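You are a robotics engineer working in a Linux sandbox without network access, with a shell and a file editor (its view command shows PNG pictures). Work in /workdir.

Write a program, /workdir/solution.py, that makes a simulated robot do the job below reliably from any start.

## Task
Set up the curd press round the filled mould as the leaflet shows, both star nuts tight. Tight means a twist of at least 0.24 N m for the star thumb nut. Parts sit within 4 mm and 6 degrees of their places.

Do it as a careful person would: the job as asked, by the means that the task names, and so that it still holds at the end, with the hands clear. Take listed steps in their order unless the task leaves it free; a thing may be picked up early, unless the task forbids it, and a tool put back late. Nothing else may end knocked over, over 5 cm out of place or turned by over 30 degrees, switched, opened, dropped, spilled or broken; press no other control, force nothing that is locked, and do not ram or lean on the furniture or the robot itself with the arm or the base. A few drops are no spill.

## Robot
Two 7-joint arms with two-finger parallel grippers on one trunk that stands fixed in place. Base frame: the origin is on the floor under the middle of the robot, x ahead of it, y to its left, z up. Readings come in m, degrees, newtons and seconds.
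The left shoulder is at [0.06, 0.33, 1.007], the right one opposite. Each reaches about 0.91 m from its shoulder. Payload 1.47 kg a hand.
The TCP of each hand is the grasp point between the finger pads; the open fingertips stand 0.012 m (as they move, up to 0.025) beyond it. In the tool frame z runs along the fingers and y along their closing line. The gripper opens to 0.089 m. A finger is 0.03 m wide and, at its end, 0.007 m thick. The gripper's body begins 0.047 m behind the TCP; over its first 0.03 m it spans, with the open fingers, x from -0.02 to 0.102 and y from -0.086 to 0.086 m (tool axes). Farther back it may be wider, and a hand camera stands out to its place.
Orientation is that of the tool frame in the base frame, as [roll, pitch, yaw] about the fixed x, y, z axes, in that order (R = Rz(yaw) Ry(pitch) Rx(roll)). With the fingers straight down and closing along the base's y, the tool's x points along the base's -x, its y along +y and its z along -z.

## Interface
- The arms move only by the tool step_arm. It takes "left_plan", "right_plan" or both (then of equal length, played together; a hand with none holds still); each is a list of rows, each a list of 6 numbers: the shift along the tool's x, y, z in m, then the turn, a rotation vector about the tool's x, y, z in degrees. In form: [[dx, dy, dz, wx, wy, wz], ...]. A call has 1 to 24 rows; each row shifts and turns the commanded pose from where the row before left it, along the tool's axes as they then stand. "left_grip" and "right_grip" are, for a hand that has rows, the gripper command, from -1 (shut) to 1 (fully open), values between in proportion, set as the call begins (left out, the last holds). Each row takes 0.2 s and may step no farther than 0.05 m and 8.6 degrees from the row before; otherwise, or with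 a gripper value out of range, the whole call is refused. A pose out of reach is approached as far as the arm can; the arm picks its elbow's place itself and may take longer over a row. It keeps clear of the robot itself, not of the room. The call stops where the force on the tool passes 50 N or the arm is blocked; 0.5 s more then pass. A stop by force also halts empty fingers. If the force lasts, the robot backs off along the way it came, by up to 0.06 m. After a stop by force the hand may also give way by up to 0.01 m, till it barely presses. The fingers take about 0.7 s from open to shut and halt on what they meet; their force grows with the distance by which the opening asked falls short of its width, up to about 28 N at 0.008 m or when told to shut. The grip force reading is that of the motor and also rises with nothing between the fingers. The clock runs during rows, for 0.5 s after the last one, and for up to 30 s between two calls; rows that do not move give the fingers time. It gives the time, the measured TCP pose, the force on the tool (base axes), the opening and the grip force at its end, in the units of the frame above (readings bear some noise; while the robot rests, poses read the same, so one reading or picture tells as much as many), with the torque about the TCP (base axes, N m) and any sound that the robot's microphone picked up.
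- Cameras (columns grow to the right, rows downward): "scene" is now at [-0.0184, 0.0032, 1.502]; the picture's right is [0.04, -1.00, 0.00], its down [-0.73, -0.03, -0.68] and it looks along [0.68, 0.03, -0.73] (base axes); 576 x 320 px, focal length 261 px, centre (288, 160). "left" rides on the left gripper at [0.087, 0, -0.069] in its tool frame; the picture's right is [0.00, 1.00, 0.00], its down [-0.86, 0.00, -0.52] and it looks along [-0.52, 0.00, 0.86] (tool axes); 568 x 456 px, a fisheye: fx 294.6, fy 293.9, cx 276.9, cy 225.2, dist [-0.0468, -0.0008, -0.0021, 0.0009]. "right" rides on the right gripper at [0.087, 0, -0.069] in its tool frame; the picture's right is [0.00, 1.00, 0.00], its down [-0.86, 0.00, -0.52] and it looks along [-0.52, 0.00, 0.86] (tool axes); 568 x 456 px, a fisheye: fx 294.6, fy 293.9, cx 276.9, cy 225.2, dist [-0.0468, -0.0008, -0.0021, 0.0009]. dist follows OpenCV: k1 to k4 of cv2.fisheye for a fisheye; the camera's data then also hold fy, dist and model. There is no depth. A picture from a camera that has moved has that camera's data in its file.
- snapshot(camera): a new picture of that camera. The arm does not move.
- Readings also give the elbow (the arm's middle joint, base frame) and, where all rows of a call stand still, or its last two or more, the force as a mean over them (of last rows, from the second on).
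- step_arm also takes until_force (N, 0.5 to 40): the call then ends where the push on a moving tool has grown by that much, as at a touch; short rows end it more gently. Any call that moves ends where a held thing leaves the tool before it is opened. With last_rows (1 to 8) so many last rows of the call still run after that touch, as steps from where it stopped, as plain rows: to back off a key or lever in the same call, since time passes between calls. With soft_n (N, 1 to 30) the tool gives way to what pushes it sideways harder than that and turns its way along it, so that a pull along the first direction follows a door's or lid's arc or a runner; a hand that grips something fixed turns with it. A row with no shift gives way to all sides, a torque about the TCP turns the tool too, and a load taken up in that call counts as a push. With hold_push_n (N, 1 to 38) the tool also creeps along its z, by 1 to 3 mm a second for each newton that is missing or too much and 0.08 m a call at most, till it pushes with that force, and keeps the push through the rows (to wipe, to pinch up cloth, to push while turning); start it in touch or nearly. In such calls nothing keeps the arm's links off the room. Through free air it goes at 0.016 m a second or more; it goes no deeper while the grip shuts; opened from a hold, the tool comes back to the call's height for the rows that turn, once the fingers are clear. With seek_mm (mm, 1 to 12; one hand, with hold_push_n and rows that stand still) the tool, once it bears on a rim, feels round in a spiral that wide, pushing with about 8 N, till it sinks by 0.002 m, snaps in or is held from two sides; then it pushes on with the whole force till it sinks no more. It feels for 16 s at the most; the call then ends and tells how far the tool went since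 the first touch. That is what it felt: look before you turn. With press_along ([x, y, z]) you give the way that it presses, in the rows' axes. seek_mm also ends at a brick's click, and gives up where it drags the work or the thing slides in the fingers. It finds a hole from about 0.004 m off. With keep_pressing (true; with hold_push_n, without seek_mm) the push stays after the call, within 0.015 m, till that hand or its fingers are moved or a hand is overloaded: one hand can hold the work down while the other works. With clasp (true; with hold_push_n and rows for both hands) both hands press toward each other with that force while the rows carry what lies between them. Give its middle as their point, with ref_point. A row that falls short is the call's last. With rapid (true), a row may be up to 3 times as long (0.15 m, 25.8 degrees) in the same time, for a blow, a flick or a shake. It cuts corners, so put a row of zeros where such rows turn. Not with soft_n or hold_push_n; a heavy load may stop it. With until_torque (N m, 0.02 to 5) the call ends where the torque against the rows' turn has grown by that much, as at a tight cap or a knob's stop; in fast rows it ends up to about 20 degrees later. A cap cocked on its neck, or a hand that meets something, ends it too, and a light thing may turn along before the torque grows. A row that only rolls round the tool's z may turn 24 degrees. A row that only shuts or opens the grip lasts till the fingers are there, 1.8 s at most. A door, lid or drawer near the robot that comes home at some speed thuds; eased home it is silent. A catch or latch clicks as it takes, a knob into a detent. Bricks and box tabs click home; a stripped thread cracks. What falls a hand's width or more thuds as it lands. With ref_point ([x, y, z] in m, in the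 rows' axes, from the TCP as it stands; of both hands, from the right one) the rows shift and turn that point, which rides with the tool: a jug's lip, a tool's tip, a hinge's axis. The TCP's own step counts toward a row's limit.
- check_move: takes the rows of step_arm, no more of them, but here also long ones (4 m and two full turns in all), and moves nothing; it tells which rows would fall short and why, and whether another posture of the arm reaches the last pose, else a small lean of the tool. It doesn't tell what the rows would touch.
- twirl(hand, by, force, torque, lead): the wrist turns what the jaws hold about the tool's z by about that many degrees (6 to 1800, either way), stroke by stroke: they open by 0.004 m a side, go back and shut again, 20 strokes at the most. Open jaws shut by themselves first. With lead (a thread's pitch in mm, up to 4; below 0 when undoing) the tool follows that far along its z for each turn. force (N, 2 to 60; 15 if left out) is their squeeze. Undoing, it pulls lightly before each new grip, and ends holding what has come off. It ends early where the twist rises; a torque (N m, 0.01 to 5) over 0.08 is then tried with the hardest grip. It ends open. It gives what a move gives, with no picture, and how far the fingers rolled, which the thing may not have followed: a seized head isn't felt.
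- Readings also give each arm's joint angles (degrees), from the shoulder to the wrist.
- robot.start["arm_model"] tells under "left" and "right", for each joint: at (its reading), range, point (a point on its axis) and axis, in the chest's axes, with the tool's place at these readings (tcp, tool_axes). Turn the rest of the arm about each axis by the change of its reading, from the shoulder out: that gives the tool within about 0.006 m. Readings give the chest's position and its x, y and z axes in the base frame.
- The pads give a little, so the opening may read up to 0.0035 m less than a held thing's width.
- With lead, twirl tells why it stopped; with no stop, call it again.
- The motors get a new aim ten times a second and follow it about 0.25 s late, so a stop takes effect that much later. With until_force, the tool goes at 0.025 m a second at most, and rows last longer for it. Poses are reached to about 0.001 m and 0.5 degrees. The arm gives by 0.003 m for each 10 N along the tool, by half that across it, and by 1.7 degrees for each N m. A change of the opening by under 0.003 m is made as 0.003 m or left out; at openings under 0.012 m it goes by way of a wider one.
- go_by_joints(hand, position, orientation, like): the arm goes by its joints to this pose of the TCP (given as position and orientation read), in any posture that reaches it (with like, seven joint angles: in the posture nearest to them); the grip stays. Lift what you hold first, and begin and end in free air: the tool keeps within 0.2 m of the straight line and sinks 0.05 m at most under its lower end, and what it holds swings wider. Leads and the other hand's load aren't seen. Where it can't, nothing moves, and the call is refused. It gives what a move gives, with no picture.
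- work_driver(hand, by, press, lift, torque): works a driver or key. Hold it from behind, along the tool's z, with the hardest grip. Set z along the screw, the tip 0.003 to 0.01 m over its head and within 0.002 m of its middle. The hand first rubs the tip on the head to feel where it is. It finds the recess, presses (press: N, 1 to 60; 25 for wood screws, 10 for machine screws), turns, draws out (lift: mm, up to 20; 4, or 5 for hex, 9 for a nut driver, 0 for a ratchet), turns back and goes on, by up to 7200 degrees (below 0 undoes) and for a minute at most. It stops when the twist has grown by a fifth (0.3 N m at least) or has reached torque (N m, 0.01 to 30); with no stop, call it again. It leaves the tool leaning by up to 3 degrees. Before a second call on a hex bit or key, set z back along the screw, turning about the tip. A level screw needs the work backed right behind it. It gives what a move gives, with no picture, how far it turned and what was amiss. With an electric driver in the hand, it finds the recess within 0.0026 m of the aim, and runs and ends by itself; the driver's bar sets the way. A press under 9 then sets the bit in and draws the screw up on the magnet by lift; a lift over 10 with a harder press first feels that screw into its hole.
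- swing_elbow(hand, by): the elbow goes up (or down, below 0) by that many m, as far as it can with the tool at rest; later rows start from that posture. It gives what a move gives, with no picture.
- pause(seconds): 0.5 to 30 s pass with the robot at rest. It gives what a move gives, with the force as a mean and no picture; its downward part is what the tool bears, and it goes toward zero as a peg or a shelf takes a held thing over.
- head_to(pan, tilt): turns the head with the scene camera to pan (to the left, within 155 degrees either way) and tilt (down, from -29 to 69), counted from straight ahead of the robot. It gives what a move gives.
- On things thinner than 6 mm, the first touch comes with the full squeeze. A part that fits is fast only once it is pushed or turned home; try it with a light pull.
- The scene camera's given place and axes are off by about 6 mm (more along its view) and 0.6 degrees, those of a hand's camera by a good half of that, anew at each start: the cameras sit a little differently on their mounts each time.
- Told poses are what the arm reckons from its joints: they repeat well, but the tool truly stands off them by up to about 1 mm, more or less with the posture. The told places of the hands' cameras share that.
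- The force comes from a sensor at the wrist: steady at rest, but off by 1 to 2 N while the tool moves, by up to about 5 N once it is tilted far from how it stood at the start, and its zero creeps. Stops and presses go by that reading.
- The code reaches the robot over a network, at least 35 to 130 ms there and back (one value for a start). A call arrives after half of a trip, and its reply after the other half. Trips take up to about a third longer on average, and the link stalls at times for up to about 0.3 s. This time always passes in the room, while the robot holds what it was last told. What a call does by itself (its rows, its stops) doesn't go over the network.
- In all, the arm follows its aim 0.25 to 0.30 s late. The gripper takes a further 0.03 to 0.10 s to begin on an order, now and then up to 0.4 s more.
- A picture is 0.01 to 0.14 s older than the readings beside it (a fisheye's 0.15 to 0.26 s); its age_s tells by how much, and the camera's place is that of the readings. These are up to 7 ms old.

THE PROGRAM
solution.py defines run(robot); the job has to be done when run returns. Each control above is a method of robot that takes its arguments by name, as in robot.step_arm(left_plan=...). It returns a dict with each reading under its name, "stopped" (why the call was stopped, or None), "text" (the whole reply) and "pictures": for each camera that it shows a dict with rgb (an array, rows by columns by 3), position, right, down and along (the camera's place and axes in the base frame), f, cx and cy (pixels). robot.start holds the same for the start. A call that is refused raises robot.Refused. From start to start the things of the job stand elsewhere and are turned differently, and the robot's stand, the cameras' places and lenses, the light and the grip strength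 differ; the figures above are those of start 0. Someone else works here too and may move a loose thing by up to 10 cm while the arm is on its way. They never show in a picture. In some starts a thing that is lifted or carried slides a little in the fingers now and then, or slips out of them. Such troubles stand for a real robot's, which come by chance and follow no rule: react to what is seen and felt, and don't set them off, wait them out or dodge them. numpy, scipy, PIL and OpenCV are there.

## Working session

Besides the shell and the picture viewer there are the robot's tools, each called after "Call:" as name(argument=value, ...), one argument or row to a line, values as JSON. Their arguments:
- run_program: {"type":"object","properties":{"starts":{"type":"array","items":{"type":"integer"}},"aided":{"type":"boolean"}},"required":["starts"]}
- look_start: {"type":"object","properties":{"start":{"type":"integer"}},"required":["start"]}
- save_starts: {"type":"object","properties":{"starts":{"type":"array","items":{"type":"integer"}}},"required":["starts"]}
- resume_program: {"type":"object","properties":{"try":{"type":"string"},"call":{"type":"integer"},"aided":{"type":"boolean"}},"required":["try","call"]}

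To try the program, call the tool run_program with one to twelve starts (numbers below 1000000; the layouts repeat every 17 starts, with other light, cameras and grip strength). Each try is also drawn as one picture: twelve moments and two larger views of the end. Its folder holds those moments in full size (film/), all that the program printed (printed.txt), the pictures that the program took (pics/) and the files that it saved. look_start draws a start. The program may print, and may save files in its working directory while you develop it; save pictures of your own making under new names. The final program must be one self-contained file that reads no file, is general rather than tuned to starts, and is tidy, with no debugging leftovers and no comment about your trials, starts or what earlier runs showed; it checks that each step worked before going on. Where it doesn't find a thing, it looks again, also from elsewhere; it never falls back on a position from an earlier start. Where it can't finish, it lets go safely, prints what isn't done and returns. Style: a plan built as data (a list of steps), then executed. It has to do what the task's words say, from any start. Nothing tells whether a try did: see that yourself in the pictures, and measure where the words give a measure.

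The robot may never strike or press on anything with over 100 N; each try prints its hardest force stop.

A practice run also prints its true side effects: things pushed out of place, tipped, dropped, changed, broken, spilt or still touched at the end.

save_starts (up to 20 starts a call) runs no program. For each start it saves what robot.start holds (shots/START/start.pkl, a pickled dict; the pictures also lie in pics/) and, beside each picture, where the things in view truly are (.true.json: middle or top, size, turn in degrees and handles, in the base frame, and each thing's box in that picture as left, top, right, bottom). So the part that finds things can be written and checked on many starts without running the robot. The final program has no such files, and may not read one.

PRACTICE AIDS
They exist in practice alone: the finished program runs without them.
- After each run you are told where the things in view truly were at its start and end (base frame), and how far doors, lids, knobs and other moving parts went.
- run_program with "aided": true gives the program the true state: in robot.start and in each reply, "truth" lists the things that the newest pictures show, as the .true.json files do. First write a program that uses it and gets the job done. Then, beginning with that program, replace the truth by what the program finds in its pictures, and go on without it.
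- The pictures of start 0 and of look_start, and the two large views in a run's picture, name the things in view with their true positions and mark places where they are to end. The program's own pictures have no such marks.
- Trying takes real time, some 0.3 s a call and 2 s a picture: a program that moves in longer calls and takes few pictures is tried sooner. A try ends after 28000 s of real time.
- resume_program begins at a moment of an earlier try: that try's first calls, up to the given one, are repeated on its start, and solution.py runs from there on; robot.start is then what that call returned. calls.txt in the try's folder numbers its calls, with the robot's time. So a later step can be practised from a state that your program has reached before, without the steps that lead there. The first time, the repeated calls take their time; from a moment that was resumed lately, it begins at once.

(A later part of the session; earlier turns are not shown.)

```bash
cd /workdir; cat src/d_scene.py src/e_planning.py
```

```text
# ---------------------------------------------------------------- finding the parts

CELL = 0.0025
TABLE_XS, TABLE_YS = np.arange(0.48, 0.96, CELL), np.arange(-0.7, 0.7, CELL)
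FLOORS = {"board": TABLE_TOP, "base": BOARD_TOP}
ROCKING = ("bar", "collar", "nut")
LEAST_LIKENESS = 0.3


def colour_shares(part, views, others):
    """For each point of the part's body that is in sight, how likely it is to show the part's colour."""
    points = carry(part.pose, part.shape.core)
    return np.concatenate([sample(view.colours[part.shape.colour], view.project(points)[None])
                           [0, view.sees(points, screens(part, view.eye, others))] for view in views])


def likeness(part, views, others):
    """How much the pictures look like the part in its pose (0 to 1), and the weight of that evidence."""
    shares = colour_shares(part, views, others)
    colour, (agreement, length) = np.sqrt(shares.sum() / (len(shares) + 3)), match(part, views, others)
    return colour * agreement, colour * (agreement - 0.2) * length


def facing(part, views, most=3):
    """The views that show the part best."""
    framed = [view for view in views if view.frames(view.project(part.middle))]
    return sorted(framed, key=lambda view: norm(view.eye - part.middle))[:most]


@dataclass
class Find:
    pose: np.ndarray
    likeness: float
    evidence: float


class Scene:
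    """What is known of the parts."""

    def __init__(self):
        self.parts = []

    def named(self, kind):
        return [part for part in self.parts if part.kind == kind]

    def besides(self, *parts):
        return [other for other in self.parts if other not in parts]

    @property
    def press(self):
        """The base and the parts that are seated on it."""
        return self.named("base") + [part for part in self.parts if part.seated]

    @property
    def loose(self):
        return self.besides(*self.named("board"), *self.press)

    @property
    def back(self):
        """The x of the board's far edge, behind which stand the leaflet and other people's things."""
        return min((board.pose[0, 3] + board.shape.half[0, 0] for board in self.named("board")), default=TABLE_XS[-1])

    def level(self, points, kind=None):
        """The height of the surface, of table, board or press, that a part of that kind would lie on at each point."""
        level = np.full(points.shape[:-1], FLOORS.get(kind, TABLE_TOP))
        for floor in self.named("board") + self.press if kind not in FLOORS else []:
            local, shape = carry(inverse(floor.pose), points), floor.shape
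            for prism in np.flatnonzero((shape.half.max(1) > 0.02) & (shape.wall > 0.02)):
                over = shape.section(local[..., :2] - shape.at[prism], prism) < -0.002 * (floor.kind != "board")
                level = np.where(over, np.maximum(level, floor.pose[2, 3] + shape.top[prism]), level)
        return level

    def hovering(self, part):
        """How far the part is above the height at which it would rest."""
        points = carry(part.pose, part.shape.rims)
        return (points[:, 2] - self.level(points, part.kind)).min()

    def resting(self, part):
        """The pose of the part stood upright on what is under it."""
        standing = Part(part.kind, upright(part.middle, bearing(part.pose[:3, 0])))
        return shifted(standing.pose, -UP * self.hovering(standing))

    def bare_board(self):
        """Points where the board's own colour is to be seen; till it is found, the middle of the table's front."""
        points = lattice(TABLE_XS[::3], TABLE_YS[::3], BOARD_TOP).reshape(-1, 3)
        if self.parts:
            return points[np.abs(self.level(points) - BOARD_TOP) < 0.003]
        return points[(np.abs(points[:, :2] - [0.725, -0.045]) < [0.135, 0.315]).all(1)]

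    def hints(self, part, views):
        """Upright poses where the pictures show a patch of the part's colour and size, the likeliest first."""
        shape = part.shape
        ground = lattice(TABLE_XS, TABLE_YS, 0.0)
        ground[..., 2] = self.level(ground, part.kind)
        points = ground + UP * shape.top[shape.half.prod(1).argmax()]
        shares = weights = 0
        for view in views:
            pixels = view.project(points)
            weight = sample(view.free, pixels) * (0.25 / norm(points - view.eye, axis=2)) ** 4
            shares, weights = shares + weight * sample(view.colours[shape.colour], pixels), weights + weight
        patch = (shares / (weights + 0.02)).astype(np.float32)
        line = np.arange(-int(shape.radius / CELL) - 4, int(shape.radius / CELL) + 5) * CELL
        yaws = np.arange(0, 180, 4) if shape.period == 180 and part.kind != "board" else [0]
        responses = []
        for yaw in yaws:
            local = carry(upright((0, 0, 0), -yaw), lattice(line, line, 0))
            outside = shape.section(local[..., None, :2] - shape.at).min(-1)
            inside, rim = outside < 0, (outside > 0.003) & (outside < 0.01)
            stencil = inside / inside.sum() - 0.6 * rim / rim.sum()
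            responses.append(cv2.filter2D(patch, -1, stencil, borderType=cv2.BORDER_CONSTANT))
        best, turns = np.max(responses, 0) * (ground[..., 0] < self.back), np.argmax(responses, 0)
        while best.max() > 0.12:
            spot = np.unravel_index(best.argmax(), best.shape)
            hint = Part(part.kind, upright(ground[spot], yaws[turns[spot]]))
            yield shifted(hint.pose, -UP * self.hovering(hint) * (not shape.tumbles))
            best[norm((ground - ground[spot])[..., :2], axis=2) < 1.3 * shape.radius] = 0

    def attitudes(self, guess, views, others):
        """The likeliest tilted, lying or overturned poses of a part near a guess."""
        trials = []
        for tilt in range(15, 91 if guess.shape.reversible else 181, 15):
            for way in np.linspace(0, 360, 1 + int(20 * np.sin(np.radians(tilt))), endpoint=False):
                trial = Part(guess.kind, turned(guess.pose, tilt * toward(way), guess.middle))
                trial.pose = shifted(trial.pose, -UP * self.hovering(trial))
                trials.append((sweep(trial, views, others, 0.005 + guess.shape.bound / 3, spins(trial)[::2], stride=2), trial))
        return [trial for _, trial in sorted(trials, key=lambda find: -find[0])[:12]]

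    def refine(self, trial, views, others, reach):
        """Fits a part to the pictures near its pose, and stands it on its floor if it is all but standing there."""
        sweep(trial, views, others, reach, spins(trial))
        fit([trial], views, others, FREE if len(views) > 1 and trial.kind not in FLOORS else LEVEL)
        if trial.shape.reversible and trial.tilt > 90:
            trial.pose = trial.pose @ trial.shape.flip
        standing = Part(trial.kind, upright(trial.middle - UP * trial.shape.height / 2, bearing(trial.pose[:3, 0])))
        lean = np.abs(carry(standing.pose, trial.shape.points) - carry(trial.pose, trial.shape.points))[:, 2].max()
        gap = self.hovering(standing)
        if lean < 0.002 + trial.shape.radius / 30 and abs(gap) < 0.004:
            trial.pose = shifted(standing.pose, -UP * gap)
            fit([trial], views, others, LEVEL, (3, 2, 2))

    def weigh(self, trial, views, others):
        """A find, with its evidence lessened if it hovers or lies upside down."""
        like, evidence = likeness(trial, views, others)
        evidence *= max(0.7, 1 - (self.hovering(trial) / 0.008) ** 2) * np.interp(trial.tilt, (0, 5, 110, 140), (1.05, 1, 1, 0.85))
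        return Find(trial.pose, like, evidence)

    def find(self, part, views, thorough=False):
        """Seeks the part all over the pictures; gives its best find and those of other attitudes, best first."""
        others, spots = self.besides(part), []
        former = [part.pose] if part.pose is not None else []
        for start in itertools.chain(former, itertools.islice(self.hints(part, views), 4)):
            trial = Part(part.kind, start)
            shown = facing(trial, views)
            if shown and not trial.collides(others):
                colour = colour_shares(trial, shown, others).sum() / len(shown)
                self.refine(trial, shown, others, 0.008 + part.shape.height / 10)
                spots.append((colour, start, shown, [self.weigh(trial, shown, others)]))
        if part.shape.tumbles and (thorough or all(finds[0].likeness < 0.5 for *_, finds in spots)):
            tried = []
            for colour, start, shown, finds in sorted(spots, key=lambda spot: -spot[0] - 100 * spot[3][0].likeness):
                guess = Part(part.kind, upright(Part(part.kind, start).middle - UP * part.shape.height / 2))
                if colour > 20 and len(tried) < 2 and all(norm(guess.middle - middle) > 0.008 for middle in tried):
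                    tried.append(guess.middle)
                    for trial in self.attitudes(guess, shown, others):
                        self.refine(trial, shown, others, 0.004)
                        finds.append(self.weigh(trial, shown, others))
        ranked = [sorted(finds, key=lambda find: -find.evidence) for *_, finds in spots]
        ranked = [finds for finds in ranked if finds[0].likeness > LEAST_LIKENESS and not Part(part.kind, finds[0].pose).collides(others)]
        best = max(ranked, key=lambda finds: finds[0].likeness * min(1, finds[0].evidence / 60) + 0.2 * sum(
            norm(finds[0].pose[:3, 3] - start[:3, 3]) < 2 * part.shape.bound for start in former), default=[])
        nearby = [find for finds in ranked for find in finds if norm(find.pose[:3, 3] - best[0].pose[:3, 3]) < 2.2 * part.shape.bound]
        return sorted(nearby, key=lambda find: -find.evidence)

    def track_press(self, views, freedom=LEVEL):
        """Fits the press, as one, to the pictures; tells whether they show it where it was."""
        base, firm = self.press[0], [part for part in self.press if part.kind not in ROCKING]
        before = base.pose
        fit(firm, views, self.parts, freedom, (6, 4, 3, 2, 2))
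        for part in self.press[len(firm):]:
            part.pose = base.pose @ inverse(before) @ part.pose
        agreements, lengths = np.transpose([match(part, views, self.parts) for part in firm])
        return agreements @ lengths / lengths.sum() > LEAST_LIKENESS

    def absent(self, part, views):
        """Whether the pictures show the part's place without the part."""
        shares = colour_shares(part, views, self.parts)
        return len(shares) > 0.7 * len(part.shape.core) and shares.mean() < 0.2


# ---------------------------------------------------------------- reach, clearance, grasps and routes

SHOULDERS = {"left": np.array([0.06, 0.33, 1.007]), "right": np.array([0.06, -0.33, 1.007])}
UPPER_ARM, FOREARM = 0.2977, 0.3513
LONGEST_STRETCH, WIDEST_TWIST, LEAST_BEND = 0.635, 158, 17
EASY_GAP, ROUTE_GAP = 0.009, 0.02
LIFT = 0.045
FILLED = ("mould",)
METRES_PER_UNIT = np.array([1, 1, 1, 0.003, 0.004, 0.004])


@dataclass(frozen=True)
class Hold:
    """A way to hold a part: its width there, the play left on opening and the sites (x, y, heading) on it.

    lows are heights of the fingers' lowest point over the part's underside. Sites and lows are listed
    best first. A tilted pad touches the part at pad from its middle.
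    """
    width: float
    play: float
    lows: tuple
    best_tilt: float
    sites: tuple = ((0, 0, 0),)
    tilts: range = range(-30, 71, 10)
    pad: float = -0.008

    def tool(self, site, low, tilt):
        """The tool's pose in the part's frame."""
        touch = np.array([self.pad * np.clip(tilt / 25, -1, 1), 0, finger_reach(self.width) - 0.0035])
        height = low + 0.0035 + (0.0115 + touch[0] * np.sign(tilt)) * abs(np.sin(np.radians(tilt)))
        return tool_at([*site[:2], height, site[2], tilt, 0]) @ pose(-touch)


HOLDS = {
    "tray": [Hold(0.0028, 0.014, (0.0055,), 0, tuple((x, 0.0583, heading) for x in (0, 0.02, -0.02) for heading in (0, 180)))],
    "stand": [Hold(0.0081, 0.012, (0.0095, 0.013), 0, ((0, 0.0468, 0), (0, 0.0468, 180)))],
    "mould": [Hold(0.085, 0.004, (0.04,), 10)],
    "follower": [Hold(0.022, 0.012, (0.013, 0.018, 0.022), 10)],
    "block": [Hold(0.0415, 0.012, (0.016, 0.022), 10)],
    "bar": [Hold(0.032, 0.012, (0.0025,), 10, tuple((x, 0, 0) for x in (0, 0.025, -0.025)), range(-30, 61, 5))],
    "collar": [Hold(0.018, 0.012, (0.002, 0.005), 20), Hold(0.018, 0.012, (-0.011,), 0, tilts=range(55, 76, 5), pad=0.006)],
    "nut": [Hold(0.036, 0.012, (0.004, 0.008), 20)],
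}


@dataclass
class Grasp:
    """The tool's pose in a part's frame, the opening that frees the part, and how far it falls when freed."""
    part: Part
    tool: np.ndarray
    width: float
    opening: float
    fall: float

    @property
    def balls(self):
        """The hand with the part in it, as balls in the tool frame."""
        points = carry(inverse(self.tool), np.vstack([self.part.shape.rims[::2], self.part.shape.core[::3]]))
        return np.vstack([hand_balls(self.width), np.c_[points, np.zeros(len(points))]])


def grasps_on(part):
    """All grasps on a part, each with a cost for how much less sure it is than the best."""
    frame = part.shape.flip if part.overturned else pose()
    for hold in HOLDS[part.kind]:
        for site, low, tilt in itertools.product(hold.sites, hold.lows, hold.tilts):
            cost = ((tilt - hold.best_tilt) / 35) ** 2 + 0.6 * hold.lows.index(low) + 25 * abs(site[0])
            yield cost, Grasp(part, frame @ hold.tool(site, low, tilt), hold.width, hold.width + hold.play, max(0.002 - low, 0))


def equivalents(shape, frame):
    """The poses in which a shape fills the same room as in the given one."""
    yaws = np.array([0, 180]) if shape.period == 180 else bearing(frame[2, :3]) + np.arange(0, 360, 10)
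    frames = frame @ upright((0, 0, 0), yaws)
    return np.vstack([frames, frames @ shape.flip]) if shape.reversible else frames


class Arm:
    """What one arm can reach, and how it gets there without touching anything."""

    def __init__(self, side, scene):
        self.side, self.scene, self.shoulder = side, scene, SHOULDERS[side]
        self.outward = np.sign(self.shoulder[1])

    def limb(self, tools):
        """The wrist's place and the forearm's direction at each tool pose, with the elbow up."""
        behind, axis = carry(tools, (0, 0, -0.2466)), tools[..., :3, 2]
        forearm = behind - self.shoulder
        for _ in range(2):
            wrist = behind - 0.076 * across(forearm, axis)
            line, stretch = wrist - self.shoulder, norm(wrist - self.shoulder, axis=-1, keepdims=True)
            droop = 0.2225 + np.arccos(np.clip((stretch ** 2 + FOREARM ** 2 - UPPER_ARM ** 2) / (2 * stretch * FOREARM), -1, 1))
            forearm = np.cos(droop) * line / stretch + np.sin(droop) * across(-UP, line / stretch)
        return wrist, forearm

    def stretch(self, tools):
        return norm(self.limb(tools)[0] - self.shoulder, axis=-1)

    def wrist_angles(self, tools):
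        """The size of the forearm's roll, the wrist's bend (below 0 if folded over) and the size of the hand's roll."""
        (wrist, forearm), axis = self.limb(tools), tools[..., :3, 2]
        side = np.sign(((tools[..., :3, 3] - wrist) * across(forearm, axis)).sum(-1))
        return (angle_between(across(axis, forearm), across(self.shoulder - wrist, forearm)),
                side * angle_between(axis, forearm), angle_between(across(forearm, axis), tools[..., :3, 0]))

    def twist(self, tools):
        return wrap(bearing(tools[..., :3, 0]) - bearing(tools[..., :3, 3] - self.shoulder))

    def station(self, tool):
        """The tool's station, with the heading counted so that the wrist need not pass its stop."""
        station = station_of(tool)
        station[3] = bearing(tool[:3, 3] - self.shoulder) + self.twist(tool)
        return station

    def reaches(self, tools, allowance=0.0):
        """Which tool poses are in reach without the wrist folding over; the allowance widens the limits."""
        (forearm_roll, bend, hand_roll), give = self.wrist_angles(tools), 700 * allowance
        within = (self.stretch(tools) < LONGEST_STRETCH + allowance) & (forearm_roll < 145 + give) & (bend > LEAST_BEND + forearm_roll / 12 - give)
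        within &= np.maximum(np.abs(self.twist(tools)), hand_roll) < WIDEST_TWIST + give
        return within & (tools[..., 2, 2] < -0.2) & (tools[..., 1, 3] * self.outward > -0.27 - allowance) & (tools[..., 0, 3] > 0.33)

    def clearance(self, tools, balls, obstacles):
        """The least gap, at each tool pose, between the balls with the forearm and the obstacles with the room."""
        wrist, forearm = self.limb(tools)
        forearm = wrist[..., None, :] - forearm[..., None, :] * np.array([[0], [0.07], [0.14]])
        centres = np.concatenate([carry(tools, balls[:, :3]), forearm], -2)
        radii = np.r_[balls[:, 3], 0.055, 0.055, 0.055]
        gaps = np.minimum(centres[..., 2] - TABLE_TOP, self.scene.back + 0.02 - centres[..., 0])
        for part in obstacles:
            local, shape = carry(inverse(part.pose), centres), part.shape
            near = (np.hypot(local[..., 0], local[..., 1]) < shape.radius + radii + 0.04) & (local[..., 2] < shape.height + radii + 0.04)
            gaps[near] = np.minimum(gaps[near], shape.distance(local[near]))
        return np.minimum((gaps - radii).min(-1), 0.04)

    def descent_costs(self, tools, height, grasp, obstacles, margin=0.003):
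        """The cost of going straight down from a height to each tool pose and working the fingers there."""
        rises = np.r_[0, 0.008, np.linspace(0.018, height, 2 + int(height / 0.03))]
        paths = shifted(tools[:, None], np.outer(rises, UP))
        costs, able = np.full(len(tools), np.inf), self.reaches(paths, -margin).all(1)
        gaps = self.clearance(paths[able], hand_balls(grasp.opening), obstacles)
        shut = self.clearance(tools[able], finger_balls(grasp.width), obstacles)
        tightness = np.maximum(EASY_GAP - gaps[:, 1:].min(1), 0) / 0.004
        strain = np.maximum(self.stretch(paths[able, -1]) - 0.61, 0) / 0.03 + (self.twist(tools[able]) / 130) ** 2
        costs[able] = np.where(np.minimum(gaps.min(1), shut) > margin / 2, tightness ** 2 + strain, np.inf)
        return costs

    def taking_costs(self, tools, grasp, obstacles):
        """The cost of taking a part at each tool pose; the hand must not meet the part on its way down."""
        costs, balls = self.descent_costs(tools, LIFT, grasp, obstacles), hand_balls(grasp.opening)
        able = np.isfinite(costs)
        centres = carry(shifted(tools[able, None], np.outer([0, 0.008, 0.016, 0.025], UP)), balls[:, :3])
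        gaps = (grasp.part.distance(centres) - balls[:, 3]).min((1, 2))
        costs[able] += np.where(gaps > 0.001, (station_of(tools[able])[:, 5] / 20) ** 2, np.inf)
        return costs

    def viewpoints(self, part):
        """Tool poses from which to see a part closely, each the best addition to those before it."""
        distances = 0.145 + 0.8 * part.shape.bound + np.array([0, 0.04, 0.09])
        glances = np.array([-33, 0, 33]) * (1 - 4 * part.shape.bound)
        grid = itertools.product(distances, range(-60, 61, 30), (5, 20, 35, 50), glances, (0, 0.7 * glances[2]))
        distance, swerve, tilt, aside, ahead = np.transpose(list(grid))
        tools = tool_at(np.c_[np.zeros((len(tilt), 3)), bearing(part.middle - self.shoulder) + swerve, tilt, 0 * tilt])
        looks = Rotation.from_euler("xy", np.c_[aside, ahead - CAMERA_DIP], degrees=True).apply(UP)
        rays = np.einsum("nij,nj->ni", tools[:, :3, :3], looks)
        eyes = part.middle - rays * distance[:, None]
        tools = shifted(tools, eyes - carry(tools, CAMERA_PLACE))
        able = self.reaches(tools, -0.005) & (self.wrist_angles(tools)[0] < 70)
        able[able] = self.clearance(tools[able], hand_balls(FULL_OPENING), self.scene.parts) > ROUTE_GAP + 0.005
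        worth = np.abs(rays @ part.pose[:3, 2]) - 7 * distance - np.abs(swerve) / 150 - ((tilt - 20) / 50) ** 2 - np.hypot(aside, ahead) / 300
        worth[~able] = -np.inf
        points = carry(part.pose, part.shape.points[::4])
        for i in np.flatnonzero(able):
            hidden = [other.hides(points, eyes[i]) for other in screens(part, eyes[i], self.scene.parts[1:])]
            worth[i] -= 2 * np.any(hidden, 0).mean()
        novelty = np.zeros(len(worth))
        while np.isfinite(worth.max()):
            best = (worth + novelty).argmax()
            yield tools[best]
            apart = angle_between(rays, rays[best])
            novelty = np.minimum(novelty if novelty.any() else 1.3, apart / 30)
            worth[apart < 10] = -np.inf

    def route(self, start, goal, balls, obstacles, level=False):
        """Legs from one tool pose to another, each as the station where it ends and its least gap; none if there is no way.

        With level, the tool's tilt changes no more than it must.
        """
        ends = np.array([self.station(start), self.station(goal)])
        end_gaps = self.clearance(tool_at(ends), balls, obstacles)
        allowance = max(0.003, self.stretch(tool_at(ends)).max() - LONGEST_STRETCH + 0.001)

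        def gaps(stations):
            tools, away = tool_at(stations), norm((stations[:, None] - ends) * METRES_PER_UNIT, axis=2)
            needed = np.minimum((0.8 * end_gaps - 0.0005 + 0.2 * np.maximum(away - 0.03, 0)).min(1), ROUTE_GAP)
            gap = self.clearance(tools, balls, obstacles)
            return np.where((gap >= needed) & self.reaches(tools, allowance), gap, -np.inf)

        chance = np.random.default_rng(0)
        escapes = [(0, up) for up in (0.025, 0.05, 0.08, 0.12, 0.16, 0.2)] + list(itertools.product((-0.06, -0.13), (0.01, 0.05, 0.11)))
        nodes = (ends[:, None] + np.array(escapes) @ np.eye(6)[[0, 2]]).reshape(-1, 6)
        shares = chance.uniform(-0.2, 1.2, (300, 2)).clip(0, 1)[:, [0, 0, 0, 1, 1, 1]]
        strays = chance.normal((-0.03, 0, 0.05, 0, 0, 0), (0.06, 0.06, 0.07, 20, 0, 0), (300, 6)) * chance.uniform(0.2, 1.5, (300, 1))
        strays += ends[0] + shares * (ends[1] - ends[0])
        if not level:
            strays[::2, 4] *= chance.uniform(-0.3, 1, 150).clip(0)
        nodes = np.vstack([nodes, strays])
        nodes = np.vstack([ends, nodes[np.isfinite(gaps(nodes)) & (nodes[:, 2] < 1.12)][:140]])
        steps = (nodes[:, None] - nodes) * METRES_PER_UNIT
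        lowness = np.clip((0.89 - nodes[:, 2]) / 0.08, 0, 1)
        costs = 0.04 + norm(steps, axis=2) + np.abs(steps[..., 4]) + 2 * (lowness[:, None] + lowness) * norm(steps[..., :2], axis=2)
        checked = {}
        for _ in range(500):
            before = dijkstra(costs, indices=1, return_predecessors=True)[1]
            if before[0] < 0:
                break
            legs = [(0, before[0])]
            while legs[-1][1] != 1:
                legs.append((legs[-1][1], before[legs[-1][1]]))
            for a, b in set(legs) - set(checked):
                checked[a, b] = gaps(np.linspace(nodes[a], nodes[b], 3 + int(norm(steps[a, b]) / 0.01))).min()
                if np.isinf(checked[a, b]):
                    costs[a, b] = costs[b, a] = np.inf
            if all(np.isfinite(checked[leg]) for leg in legs):
                return [(nodes[b], checked[a, b]) for a, b in legs]
        return []


@dataclass
class Transfer:
    """An arm, its grasp, and the tool's poses where it takes the part and where it lets go."""
    arm: Arm
    grasp: Grasp
    take: np.ndarray
    leave: np.ndarray


def plan_transfer(arms, part, goal, hover, obstacles):
    """The easiest way to bring a part to a goal, coming down on it from a height; None if there is none."""
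    options, starts, goals = [], equivalents(part.shape, part.pose), equivalents(part.shape, goal)
    for arm, (cost, grasp) in itertools.product(arms, grasps_on(part)):
        takes, leaves = starts @ grasp.tool, shifted(goals @ grasp.tool, UP * grasp.fall)
        taking = arm.taking_costs(takes, grasp, obstacles)
        if np.isfinite(taking).any():
            leaving = arm.descent_costs(leaves, hover - grasp.fall, grasp, obstacles)
            costs = cost + taking[:, None] + leaving + np.abs(arm.twist(takes)[:, None] - arm.twist(leaves)) / 400
            i, j = np.unravel_index(costs.argmin(), costs.shape)
            if np.isfinite(costs[i, j]):
                options.append((costs[i, j], Transfer(arm, replace(grasp, tool=inverse(part.pose) @ takes[i]), takes[i], leaves[j])))
    for _, transfer in sorted(options, key=lambda option: option[0])[:8]:
        ends = shifted(transfer.take, UP * LIFT), shifted(transfer.leave, UP * (hover - transfer.grasp.fall))
        if transfer.arm.route(*ends, transfer.grasp.balls, obstacles, part.kind in FILLED):
            return transfer
    return None
```

```bash
cd /workdir; cat src/f_hands.py
```

```text
# ---------------------------------------------------------------- moving the hands

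ROWS_PER_CALL = 24
FASTEST_PACE, CARRYING_PACE, FEELING_PACE = 0.04, 0.025, 0.0025
USUAL_BOARD_SHADE = np.float32([0.16, 0.26, 5])


class Hand(Arm):
    """An arm with its gripper and camera. aim is the pose commanded, tool the pose measured; a pace is in m a row."""

    def __init__(self, robot, side, scene):
        super().__init__(side, scene)
        self.robot, self.grasp, self.squeezing = robot, None, False
        self.mount, self.board_shade = pose(), USUAL_BOARD_SHADE
        self.rest = tool_at([0.38, 0.52 * self.outward, 1.09, 0, 0, 0])
        self.read(robot.start)
        self.aim = self.tool

    @property
    def obstacles(self):
        return self.scene.besides(self.grasp and self.grasp.part)

    def read(self, reply):
        axes = Rotation.from_euler("xyz", reply[f"{self.side}_orientation"], degrees=True).as_matrix()
        self.tool, self.opening = pose(reply[f"{self.side}_position"], axes), reply[f"{self.side}_opening"]
        self.force = np.array(reply[f"{self.side}_force"])
        joints, line = reply[f"{self.side}_joint angles"], self.limb(self.tool)[0] - self.shoulder
        swivel = angle_between(np.cross(line, reply[f"{self.side}_elbow"] - self.shoulder), np.cross(line, UP))
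        self.awry = swivel > 40 or joints[5] < 5 or max(abs(joints[0]), abs(joints[4])) > 130
        if self.grasp:
            self.grasp.part.pose = self.tool @ inverse(self.grasp.tool)

    def check_hold(self):
        if self.grasp and self.opening < 0.4 * self.grasp.width:
            part, self.grasp = self.grasp.part, None
            part.pose = self.scene.resting(part)
            raise Trouble(f"the {part.kind} slipped out of the fingers")

    def wait(self, seconds):
        self.read(self.robot.pause(seconds=seconds))
        self.check_hold()

    def play(self, tools, opening=None, **options):
        """Leads the tool through the poses, one a row; gives the reason if it was stopped on the way."""
        if opening is not None:
            self.squeezing = opening == 0
            options[f"{self.side}_grip"] = float(np.clip(2 * opening / FULL_OPENING - 1, -1, 1))
        for first in range(0, len(tools), ROWS_PER_CALL):
            poses = np.concatenate([[self.aim], tools[first:first + ROWS_PER_CALL]])
            steps = inverse(poses[:-1]) @ poses[1:]
            options[f"{self.side}_plan"] = np.c_[steps[:, :3, 3], turn_of(steps)].round(6).tolist()
            reply = self.robot.step_arm(**options)
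            self.read(reply)
            self.aim = self.tool if reply["stopped"] else poses[-1]
            if reply["stopped"] and "left the tool" in reply["stopped"]:
                self.wait(1)
            self.check_hold()
            if reply["stopped"]:
                return reply["stopped"]
        return None

    def slide(self, station, pace, **options):
        """Goes straight to a station; gives the reason if it was stopped on the way."""
        start = self.station(self.aim)
        rows = max(norm(station[:3] - start[:3]) / pace, np.abs(station[3:] - start[3:]).sum() / min(8, 300 * pace))
        stop = self.play(tool_at(np.linspace(start, station, int(rows) + 2)[1:]), **options)
        if norm(self.tool[:3, 3] - self.aim[:3, 3]) > 0.004:
            self.wait(1)
        if norm(self.tool[:3, 3] - self.aim[:3, 3]) > 0.006:
            self.aim = self.tool
            return stop or "the arm fell short"
        return stop

    def rise(self, height, pace=0.006, **options):
        return self.slide(self.station(shifted(self.aim, UP * height)), pace, **options)

    def sink(self, depth, force):
        """Goes down gently till the push has grown by the force; tells whether it has."""
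        return bool(self.rise(-depth, FEELING_PACE, until_force=force))

    def seek(self):
        """Feels round for the seat on whose rim the held part bears, and presses it in."""
        self.play([self.aim] * 3, hold_push_n=4, seek_mm=5, press_along=(-UP @ self.aim[:3, :3]).round(4).tolist())
        self.aim = self.tool

    def travel(self, goal):
        """Goes to a tool pose by a way that keeps clear of everything."""
        balls = self.grasp.balls if self.grasp else hand_balls(self.opening)
        legs = self.route(self.aim, goal, balls, self.obstacles, self.grasp and self.grasp.part.kind in FILLED)
        if not legs:
            raise Trouble(f"the {self.side} hand found no clear way")
        for station, gap in legs:
            stop = self.slide(station, np.clip(1.2 * gap, 0.008, CARRYING_PACE if self.grasp else FASTEST_PACE))
            if stop:
                raise Trouble(f"the {self.side} hand was stopped: {stop}")

    def settle(self, goal):
        """Brings the measured pose to a goal close by."""
        for share in (1, 0.7, 0.7, 0.7):
            shift, spin = (goal - self.tool)[:3, 3], turn_of(goal @ inverse(self.tool))
            if norm(shift[:2]) < 0.0004 and abs(shift[2]) < 0.0015 and norm(spin) < 0.4:
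                break
            self.slide(self.station(nudged(self.aim, share * np.r_[shift, spin], self.aim[:3, 3])), 0.008)

    def set_fingers(self, opening):
        """Opens or shuts the fingers; gives the change of the force on the tool."""
        before = self.force
        self.play([self.aim], opening)
        return self.force - before

    def look(self):
        self.wait(0.5)
        view = View(self.robot.snapshot(camera=self.side)["pictures"][self.side], self.tool, self.opening, self.mount)
        points = self.scene.bare_board()
        self.board_shade = view.balance(points[view.sees(points, self.scene.parts[1:])], self.board_shade)
        return view

    def unfold(self):
        """Takes the arm from any posture into its resting one with the elbow up."""
        self.rise(max(1.04 - self.aim[2, 3], 0), 0.02)
        station = station_of(self.tool)
        self.play(tool_at(np.linspace(station, [min(station[0], 0.4), station[1], 1.1, *station[3:]], 12)[1:]))
        swing = -self.outward * bearing(self.rest[:3, 3] - self.shoulder)
        self.read(self.robot.go_by_joints(hand=self.side, position=self.rest[:3, 3].tolist(), orientation=[180, 0, 0],
                                          like=[swing, 0, 0, 100, 0, 80, swing]))
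        self.aim = self.tool

    def park(self):
        if norm(self.tool[:3, 3] - self.rest[:3, 3]) > 0.01:
            self.travel(self.rest)
```

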